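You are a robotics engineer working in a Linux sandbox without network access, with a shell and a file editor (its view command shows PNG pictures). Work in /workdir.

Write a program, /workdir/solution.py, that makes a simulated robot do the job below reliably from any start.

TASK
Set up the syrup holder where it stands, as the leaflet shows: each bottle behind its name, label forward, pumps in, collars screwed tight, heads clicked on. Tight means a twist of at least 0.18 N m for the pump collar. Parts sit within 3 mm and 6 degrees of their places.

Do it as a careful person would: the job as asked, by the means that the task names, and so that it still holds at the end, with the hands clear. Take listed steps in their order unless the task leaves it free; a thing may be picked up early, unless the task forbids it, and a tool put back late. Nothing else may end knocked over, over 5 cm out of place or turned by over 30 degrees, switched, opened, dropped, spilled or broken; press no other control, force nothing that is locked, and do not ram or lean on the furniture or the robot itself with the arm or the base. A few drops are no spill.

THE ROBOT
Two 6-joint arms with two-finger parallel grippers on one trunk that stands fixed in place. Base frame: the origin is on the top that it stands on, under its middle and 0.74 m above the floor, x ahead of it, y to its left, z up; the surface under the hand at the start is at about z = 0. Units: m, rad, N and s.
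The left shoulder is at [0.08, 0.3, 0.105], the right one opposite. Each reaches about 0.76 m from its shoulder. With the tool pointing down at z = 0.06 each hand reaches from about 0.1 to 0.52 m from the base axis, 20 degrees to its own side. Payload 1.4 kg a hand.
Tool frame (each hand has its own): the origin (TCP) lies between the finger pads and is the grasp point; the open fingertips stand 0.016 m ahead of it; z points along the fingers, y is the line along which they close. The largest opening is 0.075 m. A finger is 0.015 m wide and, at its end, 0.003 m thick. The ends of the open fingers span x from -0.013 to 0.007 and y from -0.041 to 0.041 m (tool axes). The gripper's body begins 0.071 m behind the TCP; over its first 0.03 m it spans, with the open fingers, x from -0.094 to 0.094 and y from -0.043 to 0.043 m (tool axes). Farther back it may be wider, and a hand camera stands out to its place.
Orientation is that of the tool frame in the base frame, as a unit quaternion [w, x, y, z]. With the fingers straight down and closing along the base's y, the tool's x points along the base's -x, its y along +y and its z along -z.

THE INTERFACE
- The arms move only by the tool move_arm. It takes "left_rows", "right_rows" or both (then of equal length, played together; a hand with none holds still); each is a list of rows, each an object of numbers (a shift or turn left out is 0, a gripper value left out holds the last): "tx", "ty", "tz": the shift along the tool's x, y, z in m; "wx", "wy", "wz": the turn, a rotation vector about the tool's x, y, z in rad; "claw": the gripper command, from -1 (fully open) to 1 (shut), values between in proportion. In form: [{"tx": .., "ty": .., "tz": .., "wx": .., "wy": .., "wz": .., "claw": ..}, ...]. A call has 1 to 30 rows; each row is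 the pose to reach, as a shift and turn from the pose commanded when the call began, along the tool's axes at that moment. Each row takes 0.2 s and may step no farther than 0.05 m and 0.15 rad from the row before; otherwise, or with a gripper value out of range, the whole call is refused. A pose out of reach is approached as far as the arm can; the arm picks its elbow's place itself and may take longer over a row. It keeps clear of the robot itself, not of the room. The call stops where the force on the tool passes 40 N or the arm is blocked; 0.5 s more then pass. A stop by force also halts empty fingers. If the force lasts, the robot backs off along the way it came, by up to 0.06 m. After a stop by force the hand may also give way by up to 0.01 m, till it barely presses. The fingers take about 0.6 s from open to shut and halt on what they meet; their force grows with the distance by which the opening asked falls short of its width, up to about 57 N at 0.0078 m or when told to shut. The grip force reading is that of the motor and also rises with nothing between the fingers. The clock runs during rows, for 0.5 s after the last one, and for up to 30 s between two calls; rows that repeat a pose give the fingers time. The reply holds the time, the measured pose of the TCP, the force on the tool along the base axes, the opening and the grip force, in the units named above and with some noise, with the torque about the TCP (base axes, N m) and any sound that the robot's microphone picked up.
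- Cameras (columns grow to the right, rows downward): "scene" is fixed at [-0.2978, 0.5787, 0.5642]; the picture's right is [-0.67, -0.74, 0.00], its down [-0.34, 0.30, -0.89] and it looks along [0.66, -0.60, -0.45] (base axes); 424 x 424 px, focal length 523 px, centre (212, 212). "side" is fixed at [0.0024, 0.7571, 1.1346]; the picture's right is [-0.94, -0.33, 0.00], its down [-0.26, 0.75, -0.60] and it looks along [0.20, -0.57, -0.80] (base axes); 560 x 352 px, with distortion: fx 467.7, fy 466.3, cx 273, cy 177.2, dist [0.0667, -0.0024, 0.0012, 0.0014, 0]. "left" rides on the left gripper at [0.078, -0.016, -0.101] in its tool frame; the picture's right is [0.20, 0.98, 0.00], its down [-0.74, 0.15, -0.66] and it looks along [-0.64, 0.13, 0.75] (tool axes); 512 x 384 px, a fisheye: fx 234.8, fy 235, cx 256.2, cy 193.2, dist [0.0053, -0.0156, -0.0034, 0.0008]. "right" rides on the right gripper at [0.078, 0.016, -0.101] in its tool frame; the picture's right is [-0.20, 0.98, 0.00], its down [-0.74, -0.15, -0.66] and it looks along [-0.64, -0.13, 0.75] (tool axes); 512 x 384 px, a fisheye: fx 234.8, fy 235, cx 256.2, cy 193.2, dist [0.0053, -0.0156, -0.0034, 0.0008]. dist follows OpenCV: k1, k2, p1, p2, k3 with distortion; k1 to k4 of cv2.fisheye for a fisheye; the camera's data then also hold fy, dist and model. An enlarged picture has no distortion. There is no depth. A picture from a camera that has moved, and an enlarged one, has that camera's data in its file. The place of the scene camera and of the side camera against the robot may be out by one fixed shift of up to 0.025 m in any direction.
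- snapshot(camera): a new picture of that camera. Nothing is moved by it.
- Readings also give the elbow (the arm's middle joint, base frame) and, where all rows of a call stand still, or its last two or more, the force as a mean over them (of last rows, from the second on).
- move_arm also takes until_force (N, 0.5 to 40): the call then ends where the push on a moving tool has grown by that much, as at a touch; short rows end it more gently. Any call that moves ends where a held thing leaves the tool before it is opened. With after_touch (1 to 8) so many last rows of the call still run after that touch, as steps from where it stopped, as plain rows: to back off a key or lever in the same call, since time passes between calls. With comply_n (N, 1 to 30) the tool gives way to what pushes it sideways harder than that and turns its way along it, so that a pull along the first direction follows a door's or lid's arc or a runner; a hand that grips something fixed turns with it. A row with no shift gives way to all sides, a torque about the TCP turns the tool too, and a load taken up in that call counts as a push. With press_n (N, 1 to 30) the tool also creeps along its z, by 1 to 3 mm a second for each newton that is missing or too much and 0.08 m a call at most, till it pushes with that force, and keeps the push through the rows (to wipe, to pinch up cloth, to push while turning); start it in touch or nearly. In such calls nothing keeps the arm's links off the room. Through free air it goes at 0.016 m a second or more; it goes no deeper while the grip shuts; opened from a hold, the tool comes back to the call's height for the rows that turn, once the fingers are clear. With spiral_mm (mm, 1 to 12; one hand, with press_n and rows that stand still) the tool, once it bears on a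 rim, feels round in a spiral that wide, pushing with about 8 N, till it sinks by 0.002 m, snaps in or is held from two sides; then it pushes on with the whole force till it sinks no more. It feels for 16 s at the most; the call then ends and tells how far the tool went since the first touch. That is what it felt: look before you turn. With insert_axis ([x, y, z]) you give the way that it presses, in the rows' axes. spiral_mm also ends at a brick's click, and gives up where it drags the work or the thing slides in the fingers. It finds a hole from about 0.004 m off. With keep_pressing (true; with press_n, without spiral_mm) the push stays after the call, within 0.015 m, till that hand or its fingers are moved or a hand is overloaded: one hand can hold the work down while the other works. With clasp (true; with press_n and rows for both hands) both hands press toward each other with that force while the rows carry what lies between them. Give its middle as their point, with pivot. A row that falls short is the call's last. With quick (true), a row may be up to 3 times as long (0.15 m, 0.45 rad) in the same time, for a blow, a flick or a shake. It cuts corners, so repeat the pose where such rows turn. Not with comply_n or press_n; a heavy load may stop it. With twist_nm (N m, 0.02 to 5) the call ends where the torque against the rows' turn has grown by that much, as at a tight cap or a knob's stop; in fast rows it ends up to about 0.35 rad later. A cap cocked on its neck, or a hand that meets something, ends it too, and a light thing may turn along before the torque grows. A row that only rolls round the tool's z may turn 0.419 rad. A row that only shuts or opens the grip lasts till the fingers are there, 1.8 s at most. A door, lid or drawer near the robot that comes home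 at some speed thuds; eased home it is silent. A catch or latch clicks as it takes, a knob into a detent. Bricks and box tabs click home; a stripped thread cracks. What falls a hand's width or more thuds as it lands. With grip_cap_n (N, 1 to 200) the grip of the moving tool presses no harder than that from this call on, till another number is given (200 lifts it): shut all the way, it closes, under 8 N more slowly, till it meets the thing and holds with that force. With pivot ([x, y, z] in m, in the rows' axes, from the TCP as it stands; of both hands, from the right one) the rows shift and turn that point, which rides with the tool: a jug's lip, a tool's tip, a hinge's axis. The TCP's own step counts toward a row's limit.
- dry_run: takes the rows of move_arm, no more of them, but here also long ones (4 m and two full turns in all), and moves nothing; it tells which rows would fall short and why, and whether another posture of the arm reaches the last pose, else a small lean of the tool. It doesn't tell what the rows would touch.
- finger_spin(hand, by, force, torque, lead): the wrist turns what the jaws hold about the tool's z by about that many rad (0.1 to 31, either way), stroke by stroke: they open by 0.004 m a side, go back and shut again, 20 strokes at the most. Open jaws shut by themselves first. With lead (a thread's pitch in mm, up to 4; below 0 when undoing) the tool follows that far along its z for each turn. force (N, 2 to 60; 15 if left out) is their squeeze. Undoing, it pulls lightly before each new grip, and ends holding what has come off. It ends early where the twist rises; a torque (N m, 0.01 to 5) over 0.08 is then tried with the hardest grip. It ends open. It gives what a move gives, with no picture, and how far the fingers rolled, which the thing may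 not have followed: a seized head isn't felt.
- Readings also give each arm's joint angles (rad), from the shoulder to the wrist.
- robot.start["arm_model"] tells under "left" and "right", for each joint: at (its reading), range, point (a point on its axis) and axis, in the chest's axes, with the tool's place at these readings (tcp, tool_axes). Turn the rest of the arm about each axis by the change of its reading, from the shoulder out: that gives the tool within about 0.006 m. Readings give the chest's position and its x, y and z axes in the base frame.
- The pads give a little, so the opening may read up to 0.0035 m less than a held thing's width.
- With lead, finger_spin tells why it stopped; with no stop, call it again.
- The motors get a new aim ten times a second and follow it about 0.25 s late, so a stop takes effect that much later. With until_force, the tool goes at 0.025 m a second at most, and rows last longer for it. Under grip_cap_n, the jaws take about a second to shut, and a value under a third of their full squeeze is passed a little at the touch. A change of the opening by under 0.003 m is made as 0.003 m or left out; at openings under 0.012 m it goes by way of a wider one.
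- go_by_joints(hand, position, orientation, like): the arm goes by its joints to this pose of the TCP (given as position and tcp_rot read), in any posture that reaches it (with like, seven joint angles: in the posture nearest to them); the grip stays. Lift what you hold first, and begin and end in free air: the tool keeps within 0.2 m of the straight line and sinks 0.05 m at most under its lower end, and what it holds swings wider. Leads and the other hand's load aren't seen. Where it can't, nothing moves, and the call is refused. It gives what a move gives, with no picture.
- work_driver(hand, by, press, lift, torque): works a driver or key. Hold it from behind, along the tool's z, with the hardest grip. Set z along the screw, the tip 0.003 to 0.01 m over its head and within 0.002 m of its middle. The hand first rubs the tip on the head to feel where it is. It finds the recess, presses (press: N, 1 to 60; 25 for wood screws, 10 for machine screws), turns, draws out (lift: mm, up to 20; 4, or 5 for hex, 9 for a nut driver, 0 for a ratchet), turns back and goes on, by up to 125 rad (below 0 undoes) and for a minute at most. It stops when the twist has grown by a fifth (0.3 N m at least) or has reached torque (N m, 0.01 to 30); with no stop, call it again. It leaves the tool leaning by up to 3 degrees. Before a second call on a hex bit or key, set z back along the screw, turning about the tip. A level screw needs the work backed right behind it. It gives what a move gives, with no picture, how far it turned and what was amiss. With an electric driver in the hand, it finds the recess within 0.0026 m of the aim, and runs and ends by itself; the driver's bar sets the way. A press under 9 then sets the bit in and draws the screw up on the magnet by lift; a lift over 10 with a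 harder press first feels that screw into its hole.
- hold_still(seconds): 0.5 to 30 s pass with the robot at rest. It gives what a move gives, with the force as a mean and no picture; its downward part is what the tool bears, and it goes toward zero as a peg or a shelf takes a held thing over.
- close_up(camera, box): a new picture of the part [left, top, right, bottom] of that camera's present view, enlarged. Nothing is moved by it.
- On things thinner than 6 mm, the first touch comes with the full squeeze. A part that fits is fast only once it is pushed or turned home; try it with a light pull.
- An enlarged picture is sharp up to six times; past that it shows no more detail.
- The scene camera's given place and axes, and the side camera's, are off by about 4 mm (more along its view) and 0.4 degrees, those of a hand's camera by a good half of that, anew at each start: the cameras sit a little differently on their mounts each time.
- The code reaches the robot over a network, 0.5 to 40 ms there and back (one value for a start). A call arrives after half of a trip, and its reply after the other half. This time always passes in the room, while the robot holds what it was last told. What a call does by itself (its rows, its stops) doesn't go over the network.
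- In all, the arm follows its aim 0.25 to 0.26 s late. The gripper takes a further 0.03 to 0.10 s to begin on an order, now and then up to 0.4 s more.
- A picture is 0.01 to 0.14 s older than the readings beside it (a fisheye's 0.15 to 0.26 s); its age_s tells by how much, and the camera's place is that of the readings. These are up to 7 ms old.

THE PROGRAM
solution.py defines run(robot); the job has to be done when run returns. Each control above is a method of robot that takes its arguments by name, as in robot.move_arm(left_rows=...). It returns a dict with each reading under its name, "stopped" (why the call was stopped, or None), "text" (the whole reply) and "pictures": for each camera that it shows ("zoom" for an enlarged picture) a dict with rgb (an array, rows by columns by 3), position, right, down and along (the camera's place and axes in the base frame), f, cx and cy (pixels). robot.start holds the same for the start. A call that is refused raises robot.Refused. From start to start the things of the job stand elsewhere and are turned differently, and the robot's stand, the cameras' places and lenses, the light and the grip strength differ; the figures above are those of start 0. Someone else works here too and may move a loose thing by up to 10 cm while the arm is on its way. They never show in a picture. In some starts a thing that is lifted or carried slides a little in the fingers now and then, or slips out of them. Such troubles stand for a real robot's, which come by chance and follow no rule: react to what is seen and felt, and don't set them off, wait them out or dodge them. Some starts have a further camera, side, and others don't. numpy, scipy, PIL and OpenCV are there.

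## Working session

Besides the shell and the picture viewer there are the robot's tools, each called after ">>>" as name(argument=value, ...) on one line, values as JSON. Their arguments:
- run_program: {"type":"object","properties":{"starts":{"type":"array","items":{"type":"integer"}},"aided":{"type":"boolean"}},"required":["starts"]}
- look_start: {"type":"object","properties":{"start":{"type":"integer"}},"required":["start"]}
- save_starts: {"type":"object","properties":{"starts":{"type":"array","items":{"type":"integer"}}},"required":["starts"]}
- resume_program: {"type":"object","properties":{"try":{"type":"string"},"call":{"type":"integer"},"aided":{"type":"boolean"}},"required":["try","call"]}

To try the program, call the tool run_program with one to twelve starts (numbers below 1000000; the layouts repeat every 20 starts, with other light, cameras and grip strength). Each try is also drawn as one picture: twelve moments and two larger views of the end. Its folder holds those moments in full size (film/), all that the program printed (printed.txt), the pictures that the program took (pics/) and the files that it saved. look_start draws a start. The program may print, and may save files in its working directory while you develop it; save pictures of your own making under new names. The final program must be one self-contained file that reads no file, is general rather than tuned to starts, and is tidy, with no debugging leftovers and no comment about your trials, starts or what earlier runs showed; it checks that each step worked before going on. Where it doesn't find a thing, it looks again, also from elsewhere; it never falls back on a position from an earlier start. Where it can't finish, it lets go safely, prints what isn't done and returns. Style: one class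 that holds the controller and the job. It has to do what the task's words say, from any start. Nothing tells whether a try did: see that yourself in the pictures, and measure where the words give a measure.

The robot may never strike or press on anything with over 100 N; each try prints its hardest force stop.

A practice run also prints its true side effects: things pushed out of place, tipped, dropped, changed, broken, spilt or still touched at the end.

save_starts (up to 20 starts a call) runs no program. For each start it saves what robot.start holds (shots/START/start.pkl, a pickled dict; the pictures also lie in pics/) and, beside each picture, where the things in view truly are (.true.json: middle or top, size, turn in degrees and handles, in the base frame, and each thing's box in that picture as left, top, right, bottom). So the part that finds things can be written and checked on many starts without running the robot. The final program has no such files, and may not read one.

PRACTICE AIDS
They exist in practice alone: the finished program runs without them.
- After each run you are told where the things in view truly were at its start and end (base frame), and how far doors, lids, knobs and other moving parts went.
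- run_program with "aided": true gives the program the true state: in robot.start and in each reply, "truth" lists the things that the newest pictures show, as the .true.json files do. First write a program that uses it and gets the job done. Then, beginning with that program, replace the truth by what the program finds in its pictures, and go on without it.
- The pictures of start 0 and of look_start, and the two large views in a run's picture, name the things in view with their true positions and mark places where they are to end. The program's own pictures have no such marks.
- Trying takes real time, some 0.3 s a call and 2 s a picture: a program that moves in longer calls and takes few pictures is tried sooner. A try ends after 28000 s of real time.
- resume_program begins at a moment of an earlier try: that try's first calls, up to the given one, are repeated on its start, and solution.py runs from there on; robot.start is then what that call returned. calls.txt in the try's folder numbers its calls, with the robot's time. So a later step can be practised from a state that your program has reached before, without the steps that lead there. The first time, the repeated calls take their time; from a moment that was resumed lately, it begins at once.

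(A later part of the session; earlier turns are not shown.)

```bash
cd /workdir/dev; wc -l syrup.py; sed -n 1,480p syrup.py
```

```text
1343 syrup.py
"""Sets up the syrup holder: bottles in, pumps in, collars tight, heads on."""
import itertools
from types import SimpleNamespace as Record

import cv2
import numpy as np
from scipy.ndimage import gaussian_filter1d
from scipy.spatial import ConvexHull, cKDTree
from scipy.spatial.transform import Rotation

MM, DEG = 0.001, np.pi / 180
X, Y, Z = np.eye(3)
OTHER = {"left": "right", "right": "left"}
SIDE = {"left": 1, "right": -1}


# ---------------------------------------------------------------- poses

def frame(position=(0, 0, 0), turn=(0, 0, 0)):
    """4 x 4 poses from positions and rotation vectors."""
    position, turn = np.broadcast_arrays(np.array(position, float), np.array(turn, float))
    pose = np.tile(np.eye(4), position.shape[:-1] + (1, 1))
    pose[..., :3, :3] = Rotation.from_rotvec(turn.reshape(-1, 3).copy()).as_matrix().reshape(pose[..., :3, :3].shape)
    pose[..., :3, 3] = position
    return pose


def about(axis, angle):
    return frame(turn=np.multiply.outer(angle, axis))


def rotvec(pose):
    return Rotation.from_matrix(pose[..., :3, :3].reshape(-1, 3, 3)).as_rotvec().reshape(pose.shape[:-2] + (3,))


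def inverse(pose):
    return np.linalg.inv(pose)


def carried(pose, points):
    """The points of a body that has this pose (or each of these poses)."""
    return points @ np.swapaxes(pose[..., :3, :3], -1, -2) + pose[..., None, :3, 3]


def nudged(pose, step):
    """Shifts a pose by step[:3] and turns it about its own origin by step[3:]."""
    step = np.asarray(step, float)
    moved = frame(turn=step[..., 3:]) @ pose
    moved[..., :3, 3] = pose[..., :3, 3] + step[..., :3]
    return moved


def between(start, end):
    """The step that nudges start to end."""
    return np.concatenate([end[..., :3, 3] - start[..., :3, 3], rotvec(end @ inverse(start))], -1)


def raised(pose, height):
    return frame(np.multiply.outer(height, Z)) @ pose


def backed(pose, distance):
    return pose @ frame(np.multiply.outer(distance, -Z))


def leaning(position, azimuth, tilt, roll=0.0):
    """A tool pose whose fingers point down, leaning toward the azimuth; without roll they close level."""
    return frame(position) @ about(Z, azimuth) @ about(X, roll) @ about(Y, np.pi - np.asarray(tilt))


def cross(a, b):
    return a[..., (1, 2, 0)] * b[..., (2, 0, 1)] - a[..., (2, 0, 1)] * b[..., (1, 2, 0)]


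def twists(pose, axes):
    """World twists (6 x 6) of shifts along these axes and of turns about them through the pose's origin."""
    twist = np.zeros((6, 6))
    twist[:3, :3] = twist[3:, 3:] = axes
    twist[:3, 3:] = cross(pose[:3, 3], axes.T).T
    return twist


def unit(vectors):
    return vectors / np.sqrt(dot(vectors, vectors) + 1e-24)[..., None]


def dot(a, b):
    return np.einsum("...i,...i", a, b)


# ---------------------------------------------------------------- the arms

JOINT_AXES = (Z, Y, Y, Y, X, Z)
LINKS = np.array([(0.02, 0, 0), (0, 0, 0.264), (0, 0, 0.2523), (0, 0, 0.074), (0, 0, 0), (0.044, 0, 0.1663)])
JOINT_RANGE = np.array([(-2.0, -0.75, 0.2, -1.296, -1.4, -2.059), (2.0, 1.9, 2.6, 1.776, 1.4, 2.059)])
USUAL_JOINTS = np.array([0, 0.1, 1.3, 1.3, 0, 0])
JOINT_LAG = 0.15 * DEG  # by which friction keeps a joint behind its command
JOINT_STIFFNESS = np.array([80, 85, 70, 20, 14, 10])
LINK_MASSES = np.array([0, 1.0, 0.9, 0.6, 0, 0.5])
# How far an arm may be from its readings: zero, play, sag and scale of each joint,
# then the foot's pose, the tool's pose, and a rest that changes with the posture.
ARM_DOUBT = np.r_[[1.8 * DEG] * 6, [0.25 * DEG] * 6, [0.2 * DEG] * 6, [0.3 * DEG] * 6, [3 * MM] * 3, [0.8 * DEG] * 3,
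                  [2 * MM] * 3, [1 * DEG] * 3, [0.8 * MM] * 3, [0.2 * DEG] * 3]


def chain(foot, joints):
    """The frame at the end of each link; the last one is the tool."""
    frames = [foot]
    for k, (axis, link) in enumerate(zip(JOINT_AXES, LINKS)):
        frames.append(frames[-1] @ about(axis, joints[..., k]) @ frame(link))
    return np.stack(frames[1:], -3)


def joints_for(foot, tool):
    """Joint angles for tool poses; out of reach, the elbow comes out straight."""
    tool = inverse(foot) @ tool
    wrist = tool[..., :3, 3] - tool[..., :3, :3] @ LINKS[5]
    swing = np.arctan2(wrist[..., 1], wrist[..., 0])
    local = about(Z, -swing) @ tool
    pitch = np.arctan2(local[..., 0, 2], local[..., 2, 2]) % (2 * np.pi)
    out = np.hypot(wrist[..., 0], wrist[..., 1]) - LINKS[0, 0] - LINKS[3, 2] * np.sin(pitch)
    up = wrist[..., 2] - LINKS[3, 2] * np.cos(pitch)
    upper, fore = LINKS[1:3, 2]
    elbow = np.arccos(np.clip((out ** 2 + up ** 2 - upper ** 2 - fore ** 2) / (2 * upper * fore), -1, 1))
    shoulder = np.arctan2(out, up) - np.arctan2(fore * np.sin(elbow), upper + fore * np.cos(elbow))
    return np.stack([swing, shoulder, elbow, pitch - shoulder - elbow, -np.arcsin(np.clip(local[..., 1, 2], -1, 1)),
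                     np.arctan2(local[..., 1, 0], local[..., 1, 1])], -1)


def slack(joints):
    """The least angle by which any joint is inside its range."""
    return np.minimum(joints - JOINT_RANGE[0], JOINT_RANGE[1] - joints).min(-1)


# ---------------------------------------------------------------- shapes
# A shape is a list of convex solids. A tint weighs log red, green and blue so that
# the sum is greater inside the solid's outline than outside; ANY takes any contrast.

DARK, LIGHT, ANY = (-0.33, -0.33, -0.33), (0.33, 0.33, 0.33), (0, 0, 0)
GREY, YELLOW = (-0.7, 0.1, 0.9), (0.6, 0.4, -1.0)
# Log red and log blue over green of each syrup, against grey; its name is printed in the same hue.
FLAVOURS = {"vanilla": (0.09, -0.21), "caramel": (0.11, -0.035), "mint": (-0.14, -0.15)}


def marks(a, b, face, back, outward, tint):
    """Sample points of an edge: place, direction, the two faces' normals, the way out, the tint."""
    length = np.linalg.norm(b - a)
    count = max(1, round(length / np.clip(length / 12, 3 * MM, 12 * MM)))
    return np.array([[a + (b - a) * (k + 0.5) / count, (b - a) / length, face, back, outward, tint]
                     for k in range(count)], float)


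def solid(corners, tint=None, opaque=True):
    """A convex solid from its corners in mm; with a tint, its outline is looked for."""
    corners = np.array(corners, float) * MM
    hull = ConvexHull(corners)
    normals, edges, skin = hull.equations[:, :3], [np.zeros((0, 6, 3))], []
    radius = np.linalg.norm(corners - corners.mean(0), axis=1).max()
    for i, triangle in enumerate(hull.simplices):
        a, b, c = corners[triangle]
        n = int(np.ceil(max(map(np.linalg.norm, (b - a, c - b, a - c))) / max(8 * MM, radius / 4)))
        skin += [a + (b - a) * u / n + (c - a) * v / n for u in range(n + 1) for v in range(n + 1 - u)]
        for k, j in enumerate(hull.neighbors[i]):
            if tint and j > i and normals[i] @ normals[j] < 0.999:
                edges.append(marks(*corners[np.delete(triangle, k)], normals[i], normals[j],
                                   normals[i] + normals[j], tint))
    return Record(planes=np.unique(hull.equations.round(6), axis=0), corners=corners, edges=np.concatenate(edges),
                  middle=corners.mean(0), radius=radius, skin=np.array(skin), tint=tint, opaque=opaque)


def patch(corners, normal, tint):
    """A flat, convex patch of colour that shows from one side."""
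    corners = np.array(corners, float) * MM
    edges = [marks(a, b, normal, 0 * normal, unit(a + b - 2 * corners.mean(0)), tint)
             for a, b in zip(corners, np.roll(corners, 1, 0))]
    return Record(planes=None, edges=np.concatenate(edges), tint=tint)


def rim(corners, tint):
    """The near edges of a level face, where it meets the sides below it."""
    edges = patch(corners, Z, tint).edges
    edges[:, 3] = -unit(cross(edges[:, 1], Z) * dot(cross(edges[:, 1], Z), edges[:, 4])[:, None])
    return Record(planes=None, edges=edges)


def ring(radius, z, half=0):
    """Corners of a level circle, or of a square with corners of that radius."""
    angles = (np.arange(24) + 0.5) * np.pi / 12
    way = np.c_[np.cos(angles), np.sin(angles)]
    return np.c_[1.004 * radius * way + max(half - radius, 0) * np.sign(way), np.full(24, z)]


def lathed(*stations):
    return np.vstack([ring(*station) for station in stations])


def block(xs, ys, zs):
    return [(x, y, z) for x in xs for y in ys for z in zs]


def plate(x, ys, zs):
    return [(x, ys[0], zs[0]), (x, ys[1], zs[0]), (x, ys[1], zs[1]), (x, ys[0], zs[1])]


def shape(*parts):
    solids = [part for part in parts if part.planes is not None]
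    skin = np.vstack([part.corners for part in solids] + [part.skin for part in solids])
    cells = np.where(np.arange(len(skin)) < sum(len(part.corners) for part in solids), 4 * MM, 8 * MM)
    _, sparse = np.unique(np.c_[np.round(skin / cells[:, None]), cells], axis=0, return_index=True)
    return Record(solids=solids, edges=np.concatenate([part.edges for part in parts]), skin=skin[sparse])


POCKETS = (75 * MM, 0.0, -75 * MM)
BOARD_TOP, POCKET_FLOOR, HOLDER_TOP, BOTTLE_TOP = 8 * MM, 8 * MM, 34 * MM, 130 * MM
COLLAR_SEAT, THREAD_LENGTH, THREAD_TURN = 118.5 * MM, 7 * MM, 720 * DEG
STEM_TOP, HEAD_DEPTH = 41 * MM, 12 * MM
TIGHT = 0.3  # N m; the job asks for 0.18, and the torque reading is rough
RACK_HOLES = [(90 * MM, y * MM, 126 * MM) for y in (-62, -127, -192)]
BOARD = shape(solid(block((-145, 145), (-230, 230), (-8, 0)), opaque=False),
              patch([(-145, -230, 0), (145, -230, 0), (145, 230, 0), (-145, 230, 0)], Z, GREY))
RACK = shape(solid(block((68, 112), (-224, -30), (118, 126))), solid(block((68, 112), (-224, -216), (0, 118))),
             solid(block((68, 112), (-38, -30), (0, 118))))
LEAFLET_ROOM = shape(solid(block((160, 400), (-700, -90), (-8, 280)), opaque=False))
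ROOM = shape(*[solid(lathed((75, 0), (75, 150)) + (80, side * 300, 0), opaque=False) for side in (1, -1)],
             *[solid(block((-100, 700), (side * 520, side * 900), (0, 200)), opaque=False) for side in (1, -1)],
             solid(lathed((70, 0), (70, 700)), opaque=False))
HOLDER = shape(solid(block((-36, 36), (-113, 113), (4, 34)), DARK),
               *[patch(ring(0, 34.4, 27.5)[::6] + (0, y / MM, 0), Z, DARK) for y in POCKETS],
               *[patch(plate(-36.4, (y / MM - 31.4, y / MM + 31.4), (12, 29.6)), -X, LIGHT) for y in POCKETS])
LABEL = patch(plate(-26.4, (-20, 20), (41, 80.9)), -X, LIGHT)
BOTTLE = shape(solid(lathed((5, 2, 24.3), (5, 96, 24.3)), ANY), rim(ring(5, 96, 24.3), LIGHT),
               solid(lathed((6, 0, 26), (6, 96, 26), (10, 102, 23.5), (13.7, 112)), opaque=False),
               solid(lathed((13.7, 112), (13.7, 130)), opaque=False))
LABELLED_BOTTLE = Record(solids=BOTTLE.solids, skin=BOTTLE.skin, edges=np.concatenate([BOTTLE.edges, LABEL.edges]))
PUMP = shape(solid(lathed((3, -121), (3, -46)), ANY), solid(lathed((3, -46), (7.4, -40), (7.4, 0)), ANY),
             solid(lathed((13.6, 0), (13.6, 2.7)), ANY), solid(lathed((7.9, 2.7), (7.9, 19.5), (6.3, 21)), DARK),
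             solid(lathed((4.5, 21), (4.5, 41)), ANY), patch(ring(4.2, 41.1), Z, LIGHT))
COLLAR = shape(solid(lathed((18.3, 0), (18.3, 14), (17.6, 18)), YELLOW), patch(ring(8.7, 18.1), Z, DARK))
HEAD = shape(solid(lathed((12, 0), (12, 11)), DARK), solid(lathed((14, 11.5), (14, 19.5), (12.3, 22)), DARK),
             solid([(x, y, z + 17) for x in (-13, -39) for y, z, _ in ring(3.4, 0)[::2]], DARK),
             solid([(x + 0.85 * u, y, z - 0.53 * u) for x, z in ((-37, 16.5), (-41.7, 9.3))
                    for u, y, _ in ring(3.4, 0)[::2]], DARK))
# Sections of a finger from its tip: z, the x of its back, the y of its inner and outer face.
FINGER_SECTIONS = ((16, -4.6, 0, 2.8), (-11, -28, 0.8, 7.6), (-34, -49, 2.3, 17))
FINGERS = {side: shape(*[solid([(x, side * y, z) for z, back, *ys in pair for x in (7, back) for y in ys], DARK)
                         for pair in zip(FINGER_SECTIONS, FINGER_SECTIONS[1:])],
                       solid(np.multiply(block((7, -94), (5, 25), (-62, -52)) + block((7, -49), (3, 17), (-34,))
                                         + [(-94, 7, -40), (-94, 22, -40), (-33, 5, -13)], (1, side, 1))))
           for side in (1, -1)}
PALM = shape(solid(block((-94, 8), (-55, 55), (-88, -56))), solid(lathed((31, -88), (31, -200)) - (44, 0, 0)))
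CAMERA = shape(solid(block((-13, 13), (-13, 13), (-26, -1))))
STALK = shape(solid(block((-20, -19), (-7, 7), (-135, -118)) + block((82, 83), (-20, 20), (-120, -106)), opaque=False))
FOREARM = MM * lathed(*[(40, z) for z in range(-280, 41, 40)])[::3]
# The point between the pads that goes on a thing's axis. For each kind: the radius where it is held, the height
# of that place, the tool's tilts and the best of them, and how far off its turn may be when first found.
PINCH = frame((-2 * MM, 0, 11 * MM))
GRIPS = {"bottle": Record(radius=13.7 * MM, height=122 * MM, tilts=np.arange(-6, 43, 8), tilt=26, turn=15,
                          lift=42 * MM, mass=0.35),
         "pump": Record(radius=7.9 * MM, height=14.5 * MM, tilts=np.arange(30, 49, 6), tilt=39, turn=0,
                        lift=130 * MM, mass=0),
         "collar": Record(radius=18.3 * MM, height=11.5 * MM, tilts=np.arange(-16, 34, 7), tilt=19, turn=0,
                          lift=50 * MM, mass=0),
         "head": Record(radius=14 * MM, height=15 * MM, tilts=np.arange(-9, 48, 7), tilt=19, turn=15,
                        lift=20 * MM, mass=0)}
AZIMUTHS = np.arange(36) * 10 * DEG
STANDOFF, COLLAR_OPENING = 40 * MM, 49 * MM
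# Places from which the left hand sees the table (x, y, z, azimuth, tilt); the right hand's are mirrored.
VIEWPOINTS = ((0.21, 0.22, 0.225, -45, 28), (0.34, 0.25, 0.225, -55, 30), (0.225, 0.10, 0.235, -20, 34))


def moved(edges, pose):
    return np.hstack([carried(pose, edges[:, :1]), edges[:, 1:5] @ pose[:3, :3].T, edges[:, 5:]])


def showing(edges, eye):
    """Which edge points lie on an outline as seen from the eye (or each eye), in the shape's frame."""
    front = eye @ edges[:, 2].T - dot(edges[:, 2], edges[:, 0])
    back = eye @ edges[:, 3].T - dot(edges[:, 3], edges[:, 0])
    grazing = 0.2 * np.linalg.norm(eye - edges[:, 0].mean(0), axis=-1, keepdims=True) * ~edges[:, 3].any(1)
    return (front > grazing) != (back > 0)


def pierces(part, starts, ends, margins):
    """Which segments, given in the solid's frame, pass within their margins of it."""
    a, b = (points @ part.planes[:, :3].T + part.planes[:, 3] - margins[:, None] for points in (starts, ends))
    crossing = a / np.where(a == b, 1e-12, a - b)
    enters = np.where(a > 0, np.where(b > 0, 2, crossing), 0).max(1)
    return enters < np.where((a <= 0) & (b > 0), crossing, 1).min(1)


def gaps(points, things):
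    """For each row of points, the least distance to any of these things, up to 0.05 m."""
    least = np.full(len(points), 0.05)
    low, high = points.min(1) - 0.05, points.max(1) + 0.05
    for thing in things:
        for part in thing.shape.solids:
            corners = carried(thing.world, part.corners)
            rows = np.nonzero(((corners.max(0) > low) & (corners.min(0) < high)).all(1))[0]
            which, k = np.nonzero(((points[rows] > corners.min(0) - 0.05) & (points[rows] < corners.max(0) + 0.05)).all(2))
            local = carried(inverse(thing.world), points[rows[which], k])
            np.minimum.at(least, rows[which], (local @ part.planes[:, :3].T + part.planes[:, 3]).max(1))
    return least


# ---------------------------------------------------------------- pictures

def pixels(view, points):
    """Where points in the camera's frame show; pixel centres lie at whole numbers."""
    x, y, z = np.moveaxis(points, -1, 0)
    if view.fisheye is None:
        scale = 1 / np.maximum(z, 1e-3)
    else:
        radius = np.hypot(x, y) + 1e-9
        angle = np.minimum(np.arctan2(radius, z), 1.5)
        scale = angle * np.polyval(np.array([*view.fisheye[::-1], 1], angle.dtype), angle * angle) / radius
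    return np.stack([x * scale, y * scale], -1) * view.focal + view.centre


def framed(view, at, border=4):
    size = np.array(view.image.shape[1::-1])
    inside = ((at > border) & (at < size - border)).all(-1)
    if view.fisheye is not None:
        inside &= dot(at - size / 2, at - size / 2) < (size[0] / 2 - border - 4) ** 2
    return inside


def colours(view, at):
    """Log colours at these pixels."""
    flat = np.resize(np.clip(at, -9, 999).astype(np.float32), (at.size // 1024 + 1, 512, 2))
    found = cv2.remap(view.image, flat, None, cv2.INTER_LINEAR, borderMode=cv2.BORDER_REPLICATE)
    return found.reshape(-1, 3)[:at.size // 2].reshape(at.shape[:-1] + (3,))


def hues(colour):
    return colour[..., ::2] - colour[..., 1:2]


def tinted(change, tint):
    """How strongly a change of log colour is the one that the tint expects."""
    return np.where(tint.any(-1), dot(change, tint), np.abs(change).mean(-1))


def nearest_edges(view, at, normal, tint, window):
    """Offset along each normal of the best edge within its window, and that edge's strength."""
    reach = int(window.max()) + 4
    steps = np.arange(-reach, reach + 1.0)
    line = at[:, None] + steps[:, None] * normal[:, None]
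    aside = normal[:, None, ::-1] * (1.5, -1.5)
    profile = (colours(view, line - aside) + colours(view, line) + colours(view, line + aside)) / 3
    slope = tinted(-gaussian_filter1d(profile, 0.9, axis=1, order=1, mode="nearest"), tint[:, None])
    before, peak, after = slope[:, :-2], slope[:, 1:-1], slope[:, 2:]
    offset = steps[1:-1] + np.clip(0.5 * (before - after) / np.minimum(before - 2 * peak + after, -1e-9), -1, 1)
    valid = (peak > before) & (peak >= after) & (abs(offset) < window[:, None]) & framed(view, line[:, 1:-1], 1)
    best = np.argmax(valid * np.maximum(peak, 0) ** 0.7 * np.exp(-(offset / window[:, None]) ** 2), axis=1)
    rows = np.arange(len(at))
    return offset[rows, best], (peak * valid)[rows, best]


def contrast(view, edges, poses, reach):
    """For each pose of a shape, the mean contrast across its outline, and the share of that which is in sight."""
    local = inverse(view.pose) @ poses
    which, k = np.nonzero(showing(edges, inverse(local)[:, :3, 3]))
    turned = np.float32(local[:, :3] @ np.dstack([edges[:, (0, 1, 4)], np.tile((1, 0, 0), (len(edges), 1))]).reshape(-1, 4).T)
    point, along, outward = np.moveaxis(turned.reshape(len(poses), 3, -1, 3)[which, :, k], -1, 0)
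    across = unit(cross(along, point))
    across *= float(reach) * np.sign(dot(across, outward))[:, None]
    inner, outer = pixels(view, point - across), pixels(view, point + across)
    seen = framed(view, inner) & framed(view, outer)
    seen[seen] = ~view.covered[tuple(outer[seen].astype(int).T[::-1])]
    change = colours(view, inner[seen]) - colours(view, outer[seen])
    value = np.tanh(tinted(change, edges[k[seen], 5]) / 0.4) - 0.05
    sums = [np.bincount(which[seen], weights, len(poses)) for weights in (value, None)]
    return sums / (np.bincount(which, None, len(poses)) + 3)


class SyrupStation:
    """The controller and the job.

    One Kalman filter holds the errors of both arms, the mounts of the hand cameras and the poses of
    all parts, each relative to what it stands on, sits in or is held by. Outlines in the hand cameras'
    pictures correct it, and all moves are planned for where the fingers truly are.
    """

    def __init__(self, robot):
        self.robot = robot
        self.random = np.random.default_rng(0)
        self.cov = np.zeros((0, 0))
        self.things, self.arms = [], {}
        start = robot.start
        for hand in OTHER:
            points = np.array(start["arm_model"][hand]["point"]) + start["chest position"]
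            self.arms[hand] = Record(hand=hand, foot=frame((*points[0, :2], points[1, 2])), joints=USUAL_JOINTS,
                                     play=np.zeros(6), load=0.0, error=0 * ARM_DOUBT, at=self.slots(ARM_DOUBT),
                                     parent=None, held=None, aim=None, spin=None, stop=None, fingers={})
        self.note(start)
        for hand, arm in self.arms.items():
            picture = start["pictures"][hand]
            axes = Rotation.from_matrix(np.transpose([picture[key] for key in ("right", "down", "along")]))
            mount = inverse(arm.read) @ frame(picture["position"], axes.as_rotvec())
            arm.camera = self.add("camera", CAMERA, arm, mount, (2.5, 2.5, 2.5, 0.25, 0.25, 0.25))
            arm.fingers = {side: self.add("finger", FINGERS[side], arm) for side in FINGERS}
            arm.parts = [arm.camera, self.add("palm", PALM, arm), self.add("stalk", STALK, arm), *arm.fingers.values()]
        self.add("room", ROOM, None)
        self.board = self.add("board", BOARD, None, frame((0.33, 0, BOARD_TOP)), (50, 70, 1, 0.1, 0.1, 8))
        self.holder = self.add("holder", HOLDER, self.board, np.eye(4), (50, 50, 0.3, 0.1, 0.1, 5))
        self.rack = self.add("rack", RACK, self.board)
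        self.add("rack", LEAFLET_ROOM, self.board)
        self.pumps = [self.add("pump", PUMP, self.rack, frame(hole), (1, 1, 0.3, 0.5, 0.5, 0)) for hole in RACK_HOLES]
        self.bottles, self.collars, self.heads = ([self.add(kind, form, self.board) for _ in POCKETS] for kind, form
                                                  in (("bottle", BOTTLE), ("collar", COLLAR), ("head", HEAD)))
        for bottle, flavour in zip(self.bottles, FLAVOURS):
            bottle.name, bottle.faces = flavour, np.zeros(4)
        for thing in self.things:
            thing.lost = self.standing(thing) and thing is not self.holder
        self.names = np.zeros((3, 3))
        self.places = [Record(y=y, bottle=None, pump=None, collar=None, head=None, turned=0.0, tight=False) for y in POCKETS]

    # ------------------------------------------------------------ the filter

    def slots(self, doubt):
        size = len(self.cov)
        self.cov = np.pad(self.cov, (0, len(doubt)))
        self.cov[size:, size:] = np.diag(doubt ** 2)
        return slice(size, len(self.cov))

    def add(self, kind, form, parent, pose=np.eye(4), doubt=(0,) * 6):
        thing = Record(at=self.slots(np.zeros(6)), kind=kind, name=kind, shape=form, match=0.0, seen=0, lost=False)
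        self.things.append(thing)
        self.attach(thing, parent, pose, doubt)
        return thing

    def attach(self, thing, parent, pose, doubt):
        """Gives a thing a new pose in a parent's frame, known within the doubt (mm and degrees)."""
        thing.parent, thing.pose = parent, pose
        self.cov[thing.at] = self.cov[:, thing.at] = 0
        self.loosen(thing, doubt)
        self.update()

    def loosen(self, thing, doubt):
        """Adds doubt (mm and degrees) to a thing's pose, or to the changing rest of an arm's error."""
        last = slice(thing.at.stop - 6, thing.at.stop)
        self.cov[last, last] += np.diag((np.repeat((MM, DEG), 3) * doubt) ** 2)

    def joint_terms(self, arm, joints, play):
        """What the zero, play, sag and scale of each joint are multiplied by."""
        frames = chain(arm.foot, joints)
        ends = frames[..., :3, 3]
        pivots = ends - np.einsum("...kij,kj->...ki", frames[..., :3, :3], LINKS)
        axes = np.einsum("...kij,kj->...ki", frames[..., :3, :3], JOINT_AXES)
        weights = 9.8 * np.triu(np.ones((6, 6))) * (LINK_MASSES + arm.load * np.eye(6)[5])
        torque = dot(cross(weights @ ends - weights.sum(1)[:, None] * pivots, -Z), axes)
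        return np.stack(np.broadcast_arrays(1.0, play, torque, joints - USUAL_JOINTS), -2)

    def update(self):
        """Works out each world pose, and the twist that it makes when the filter's state changes."""
        for arm in self.arms.values():
            terms = self.joint_terms(arm, arm.joints, arm.play)
            at_foot, at_tool, rest = arm.error[24:].reshape(3, 6)
            foot = nudged(arm.foot, at_foot)
            frames = chain(foot, arm.joints + (terms * arm.error[:24].reshape(4, 6)).sum(0))
            arm.world = nudged(frames[-1] @ frame(at_tool[:3], at_tool[3:]), rest)
            axes = np.einsum("kij,kj->ki", frames[:, :3, :3], JOINT_AXES)
            joints = np.hstack([cross(np.vstack([foot[:3, 3], frames[:-1, :3, 3]]), axes), axes]).T
            arm.moves = np.zeros((6, len(self.cov)))
            arm.moves[:, arm.at] = np.hstack([joints * term for term in terms] + [
                twists(foot, np.eye(3)), twists(arm.world, arm.world[:3, :3]), twists(arm.world, np.eye(3))])
            for side, finger in arm.fingers.items():
                finger.pose = frame(side * arm.width / 2 * Y)
        for thing in sorted(self.things, key=lambda thing: len(self.lineage(thing))):
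            base = thing.parent.world if thing.parent else np.eye(4)
            thing.world = base @ thing.pose
            thing.moves = thing.parent.moves.copy() if thing.parent else np.zeros((6, len(self.cov)))
            thing.moves[:, thing.at] = twists(thing.world, base[:3, :3])

    def lineage(self, thing):
        return [thing] + self.lineage(thing.parent) if thing else []

    def shift(self, step):
        for arm in self.arms.values():
            arm.error = arm.error + step[arm.at]
```

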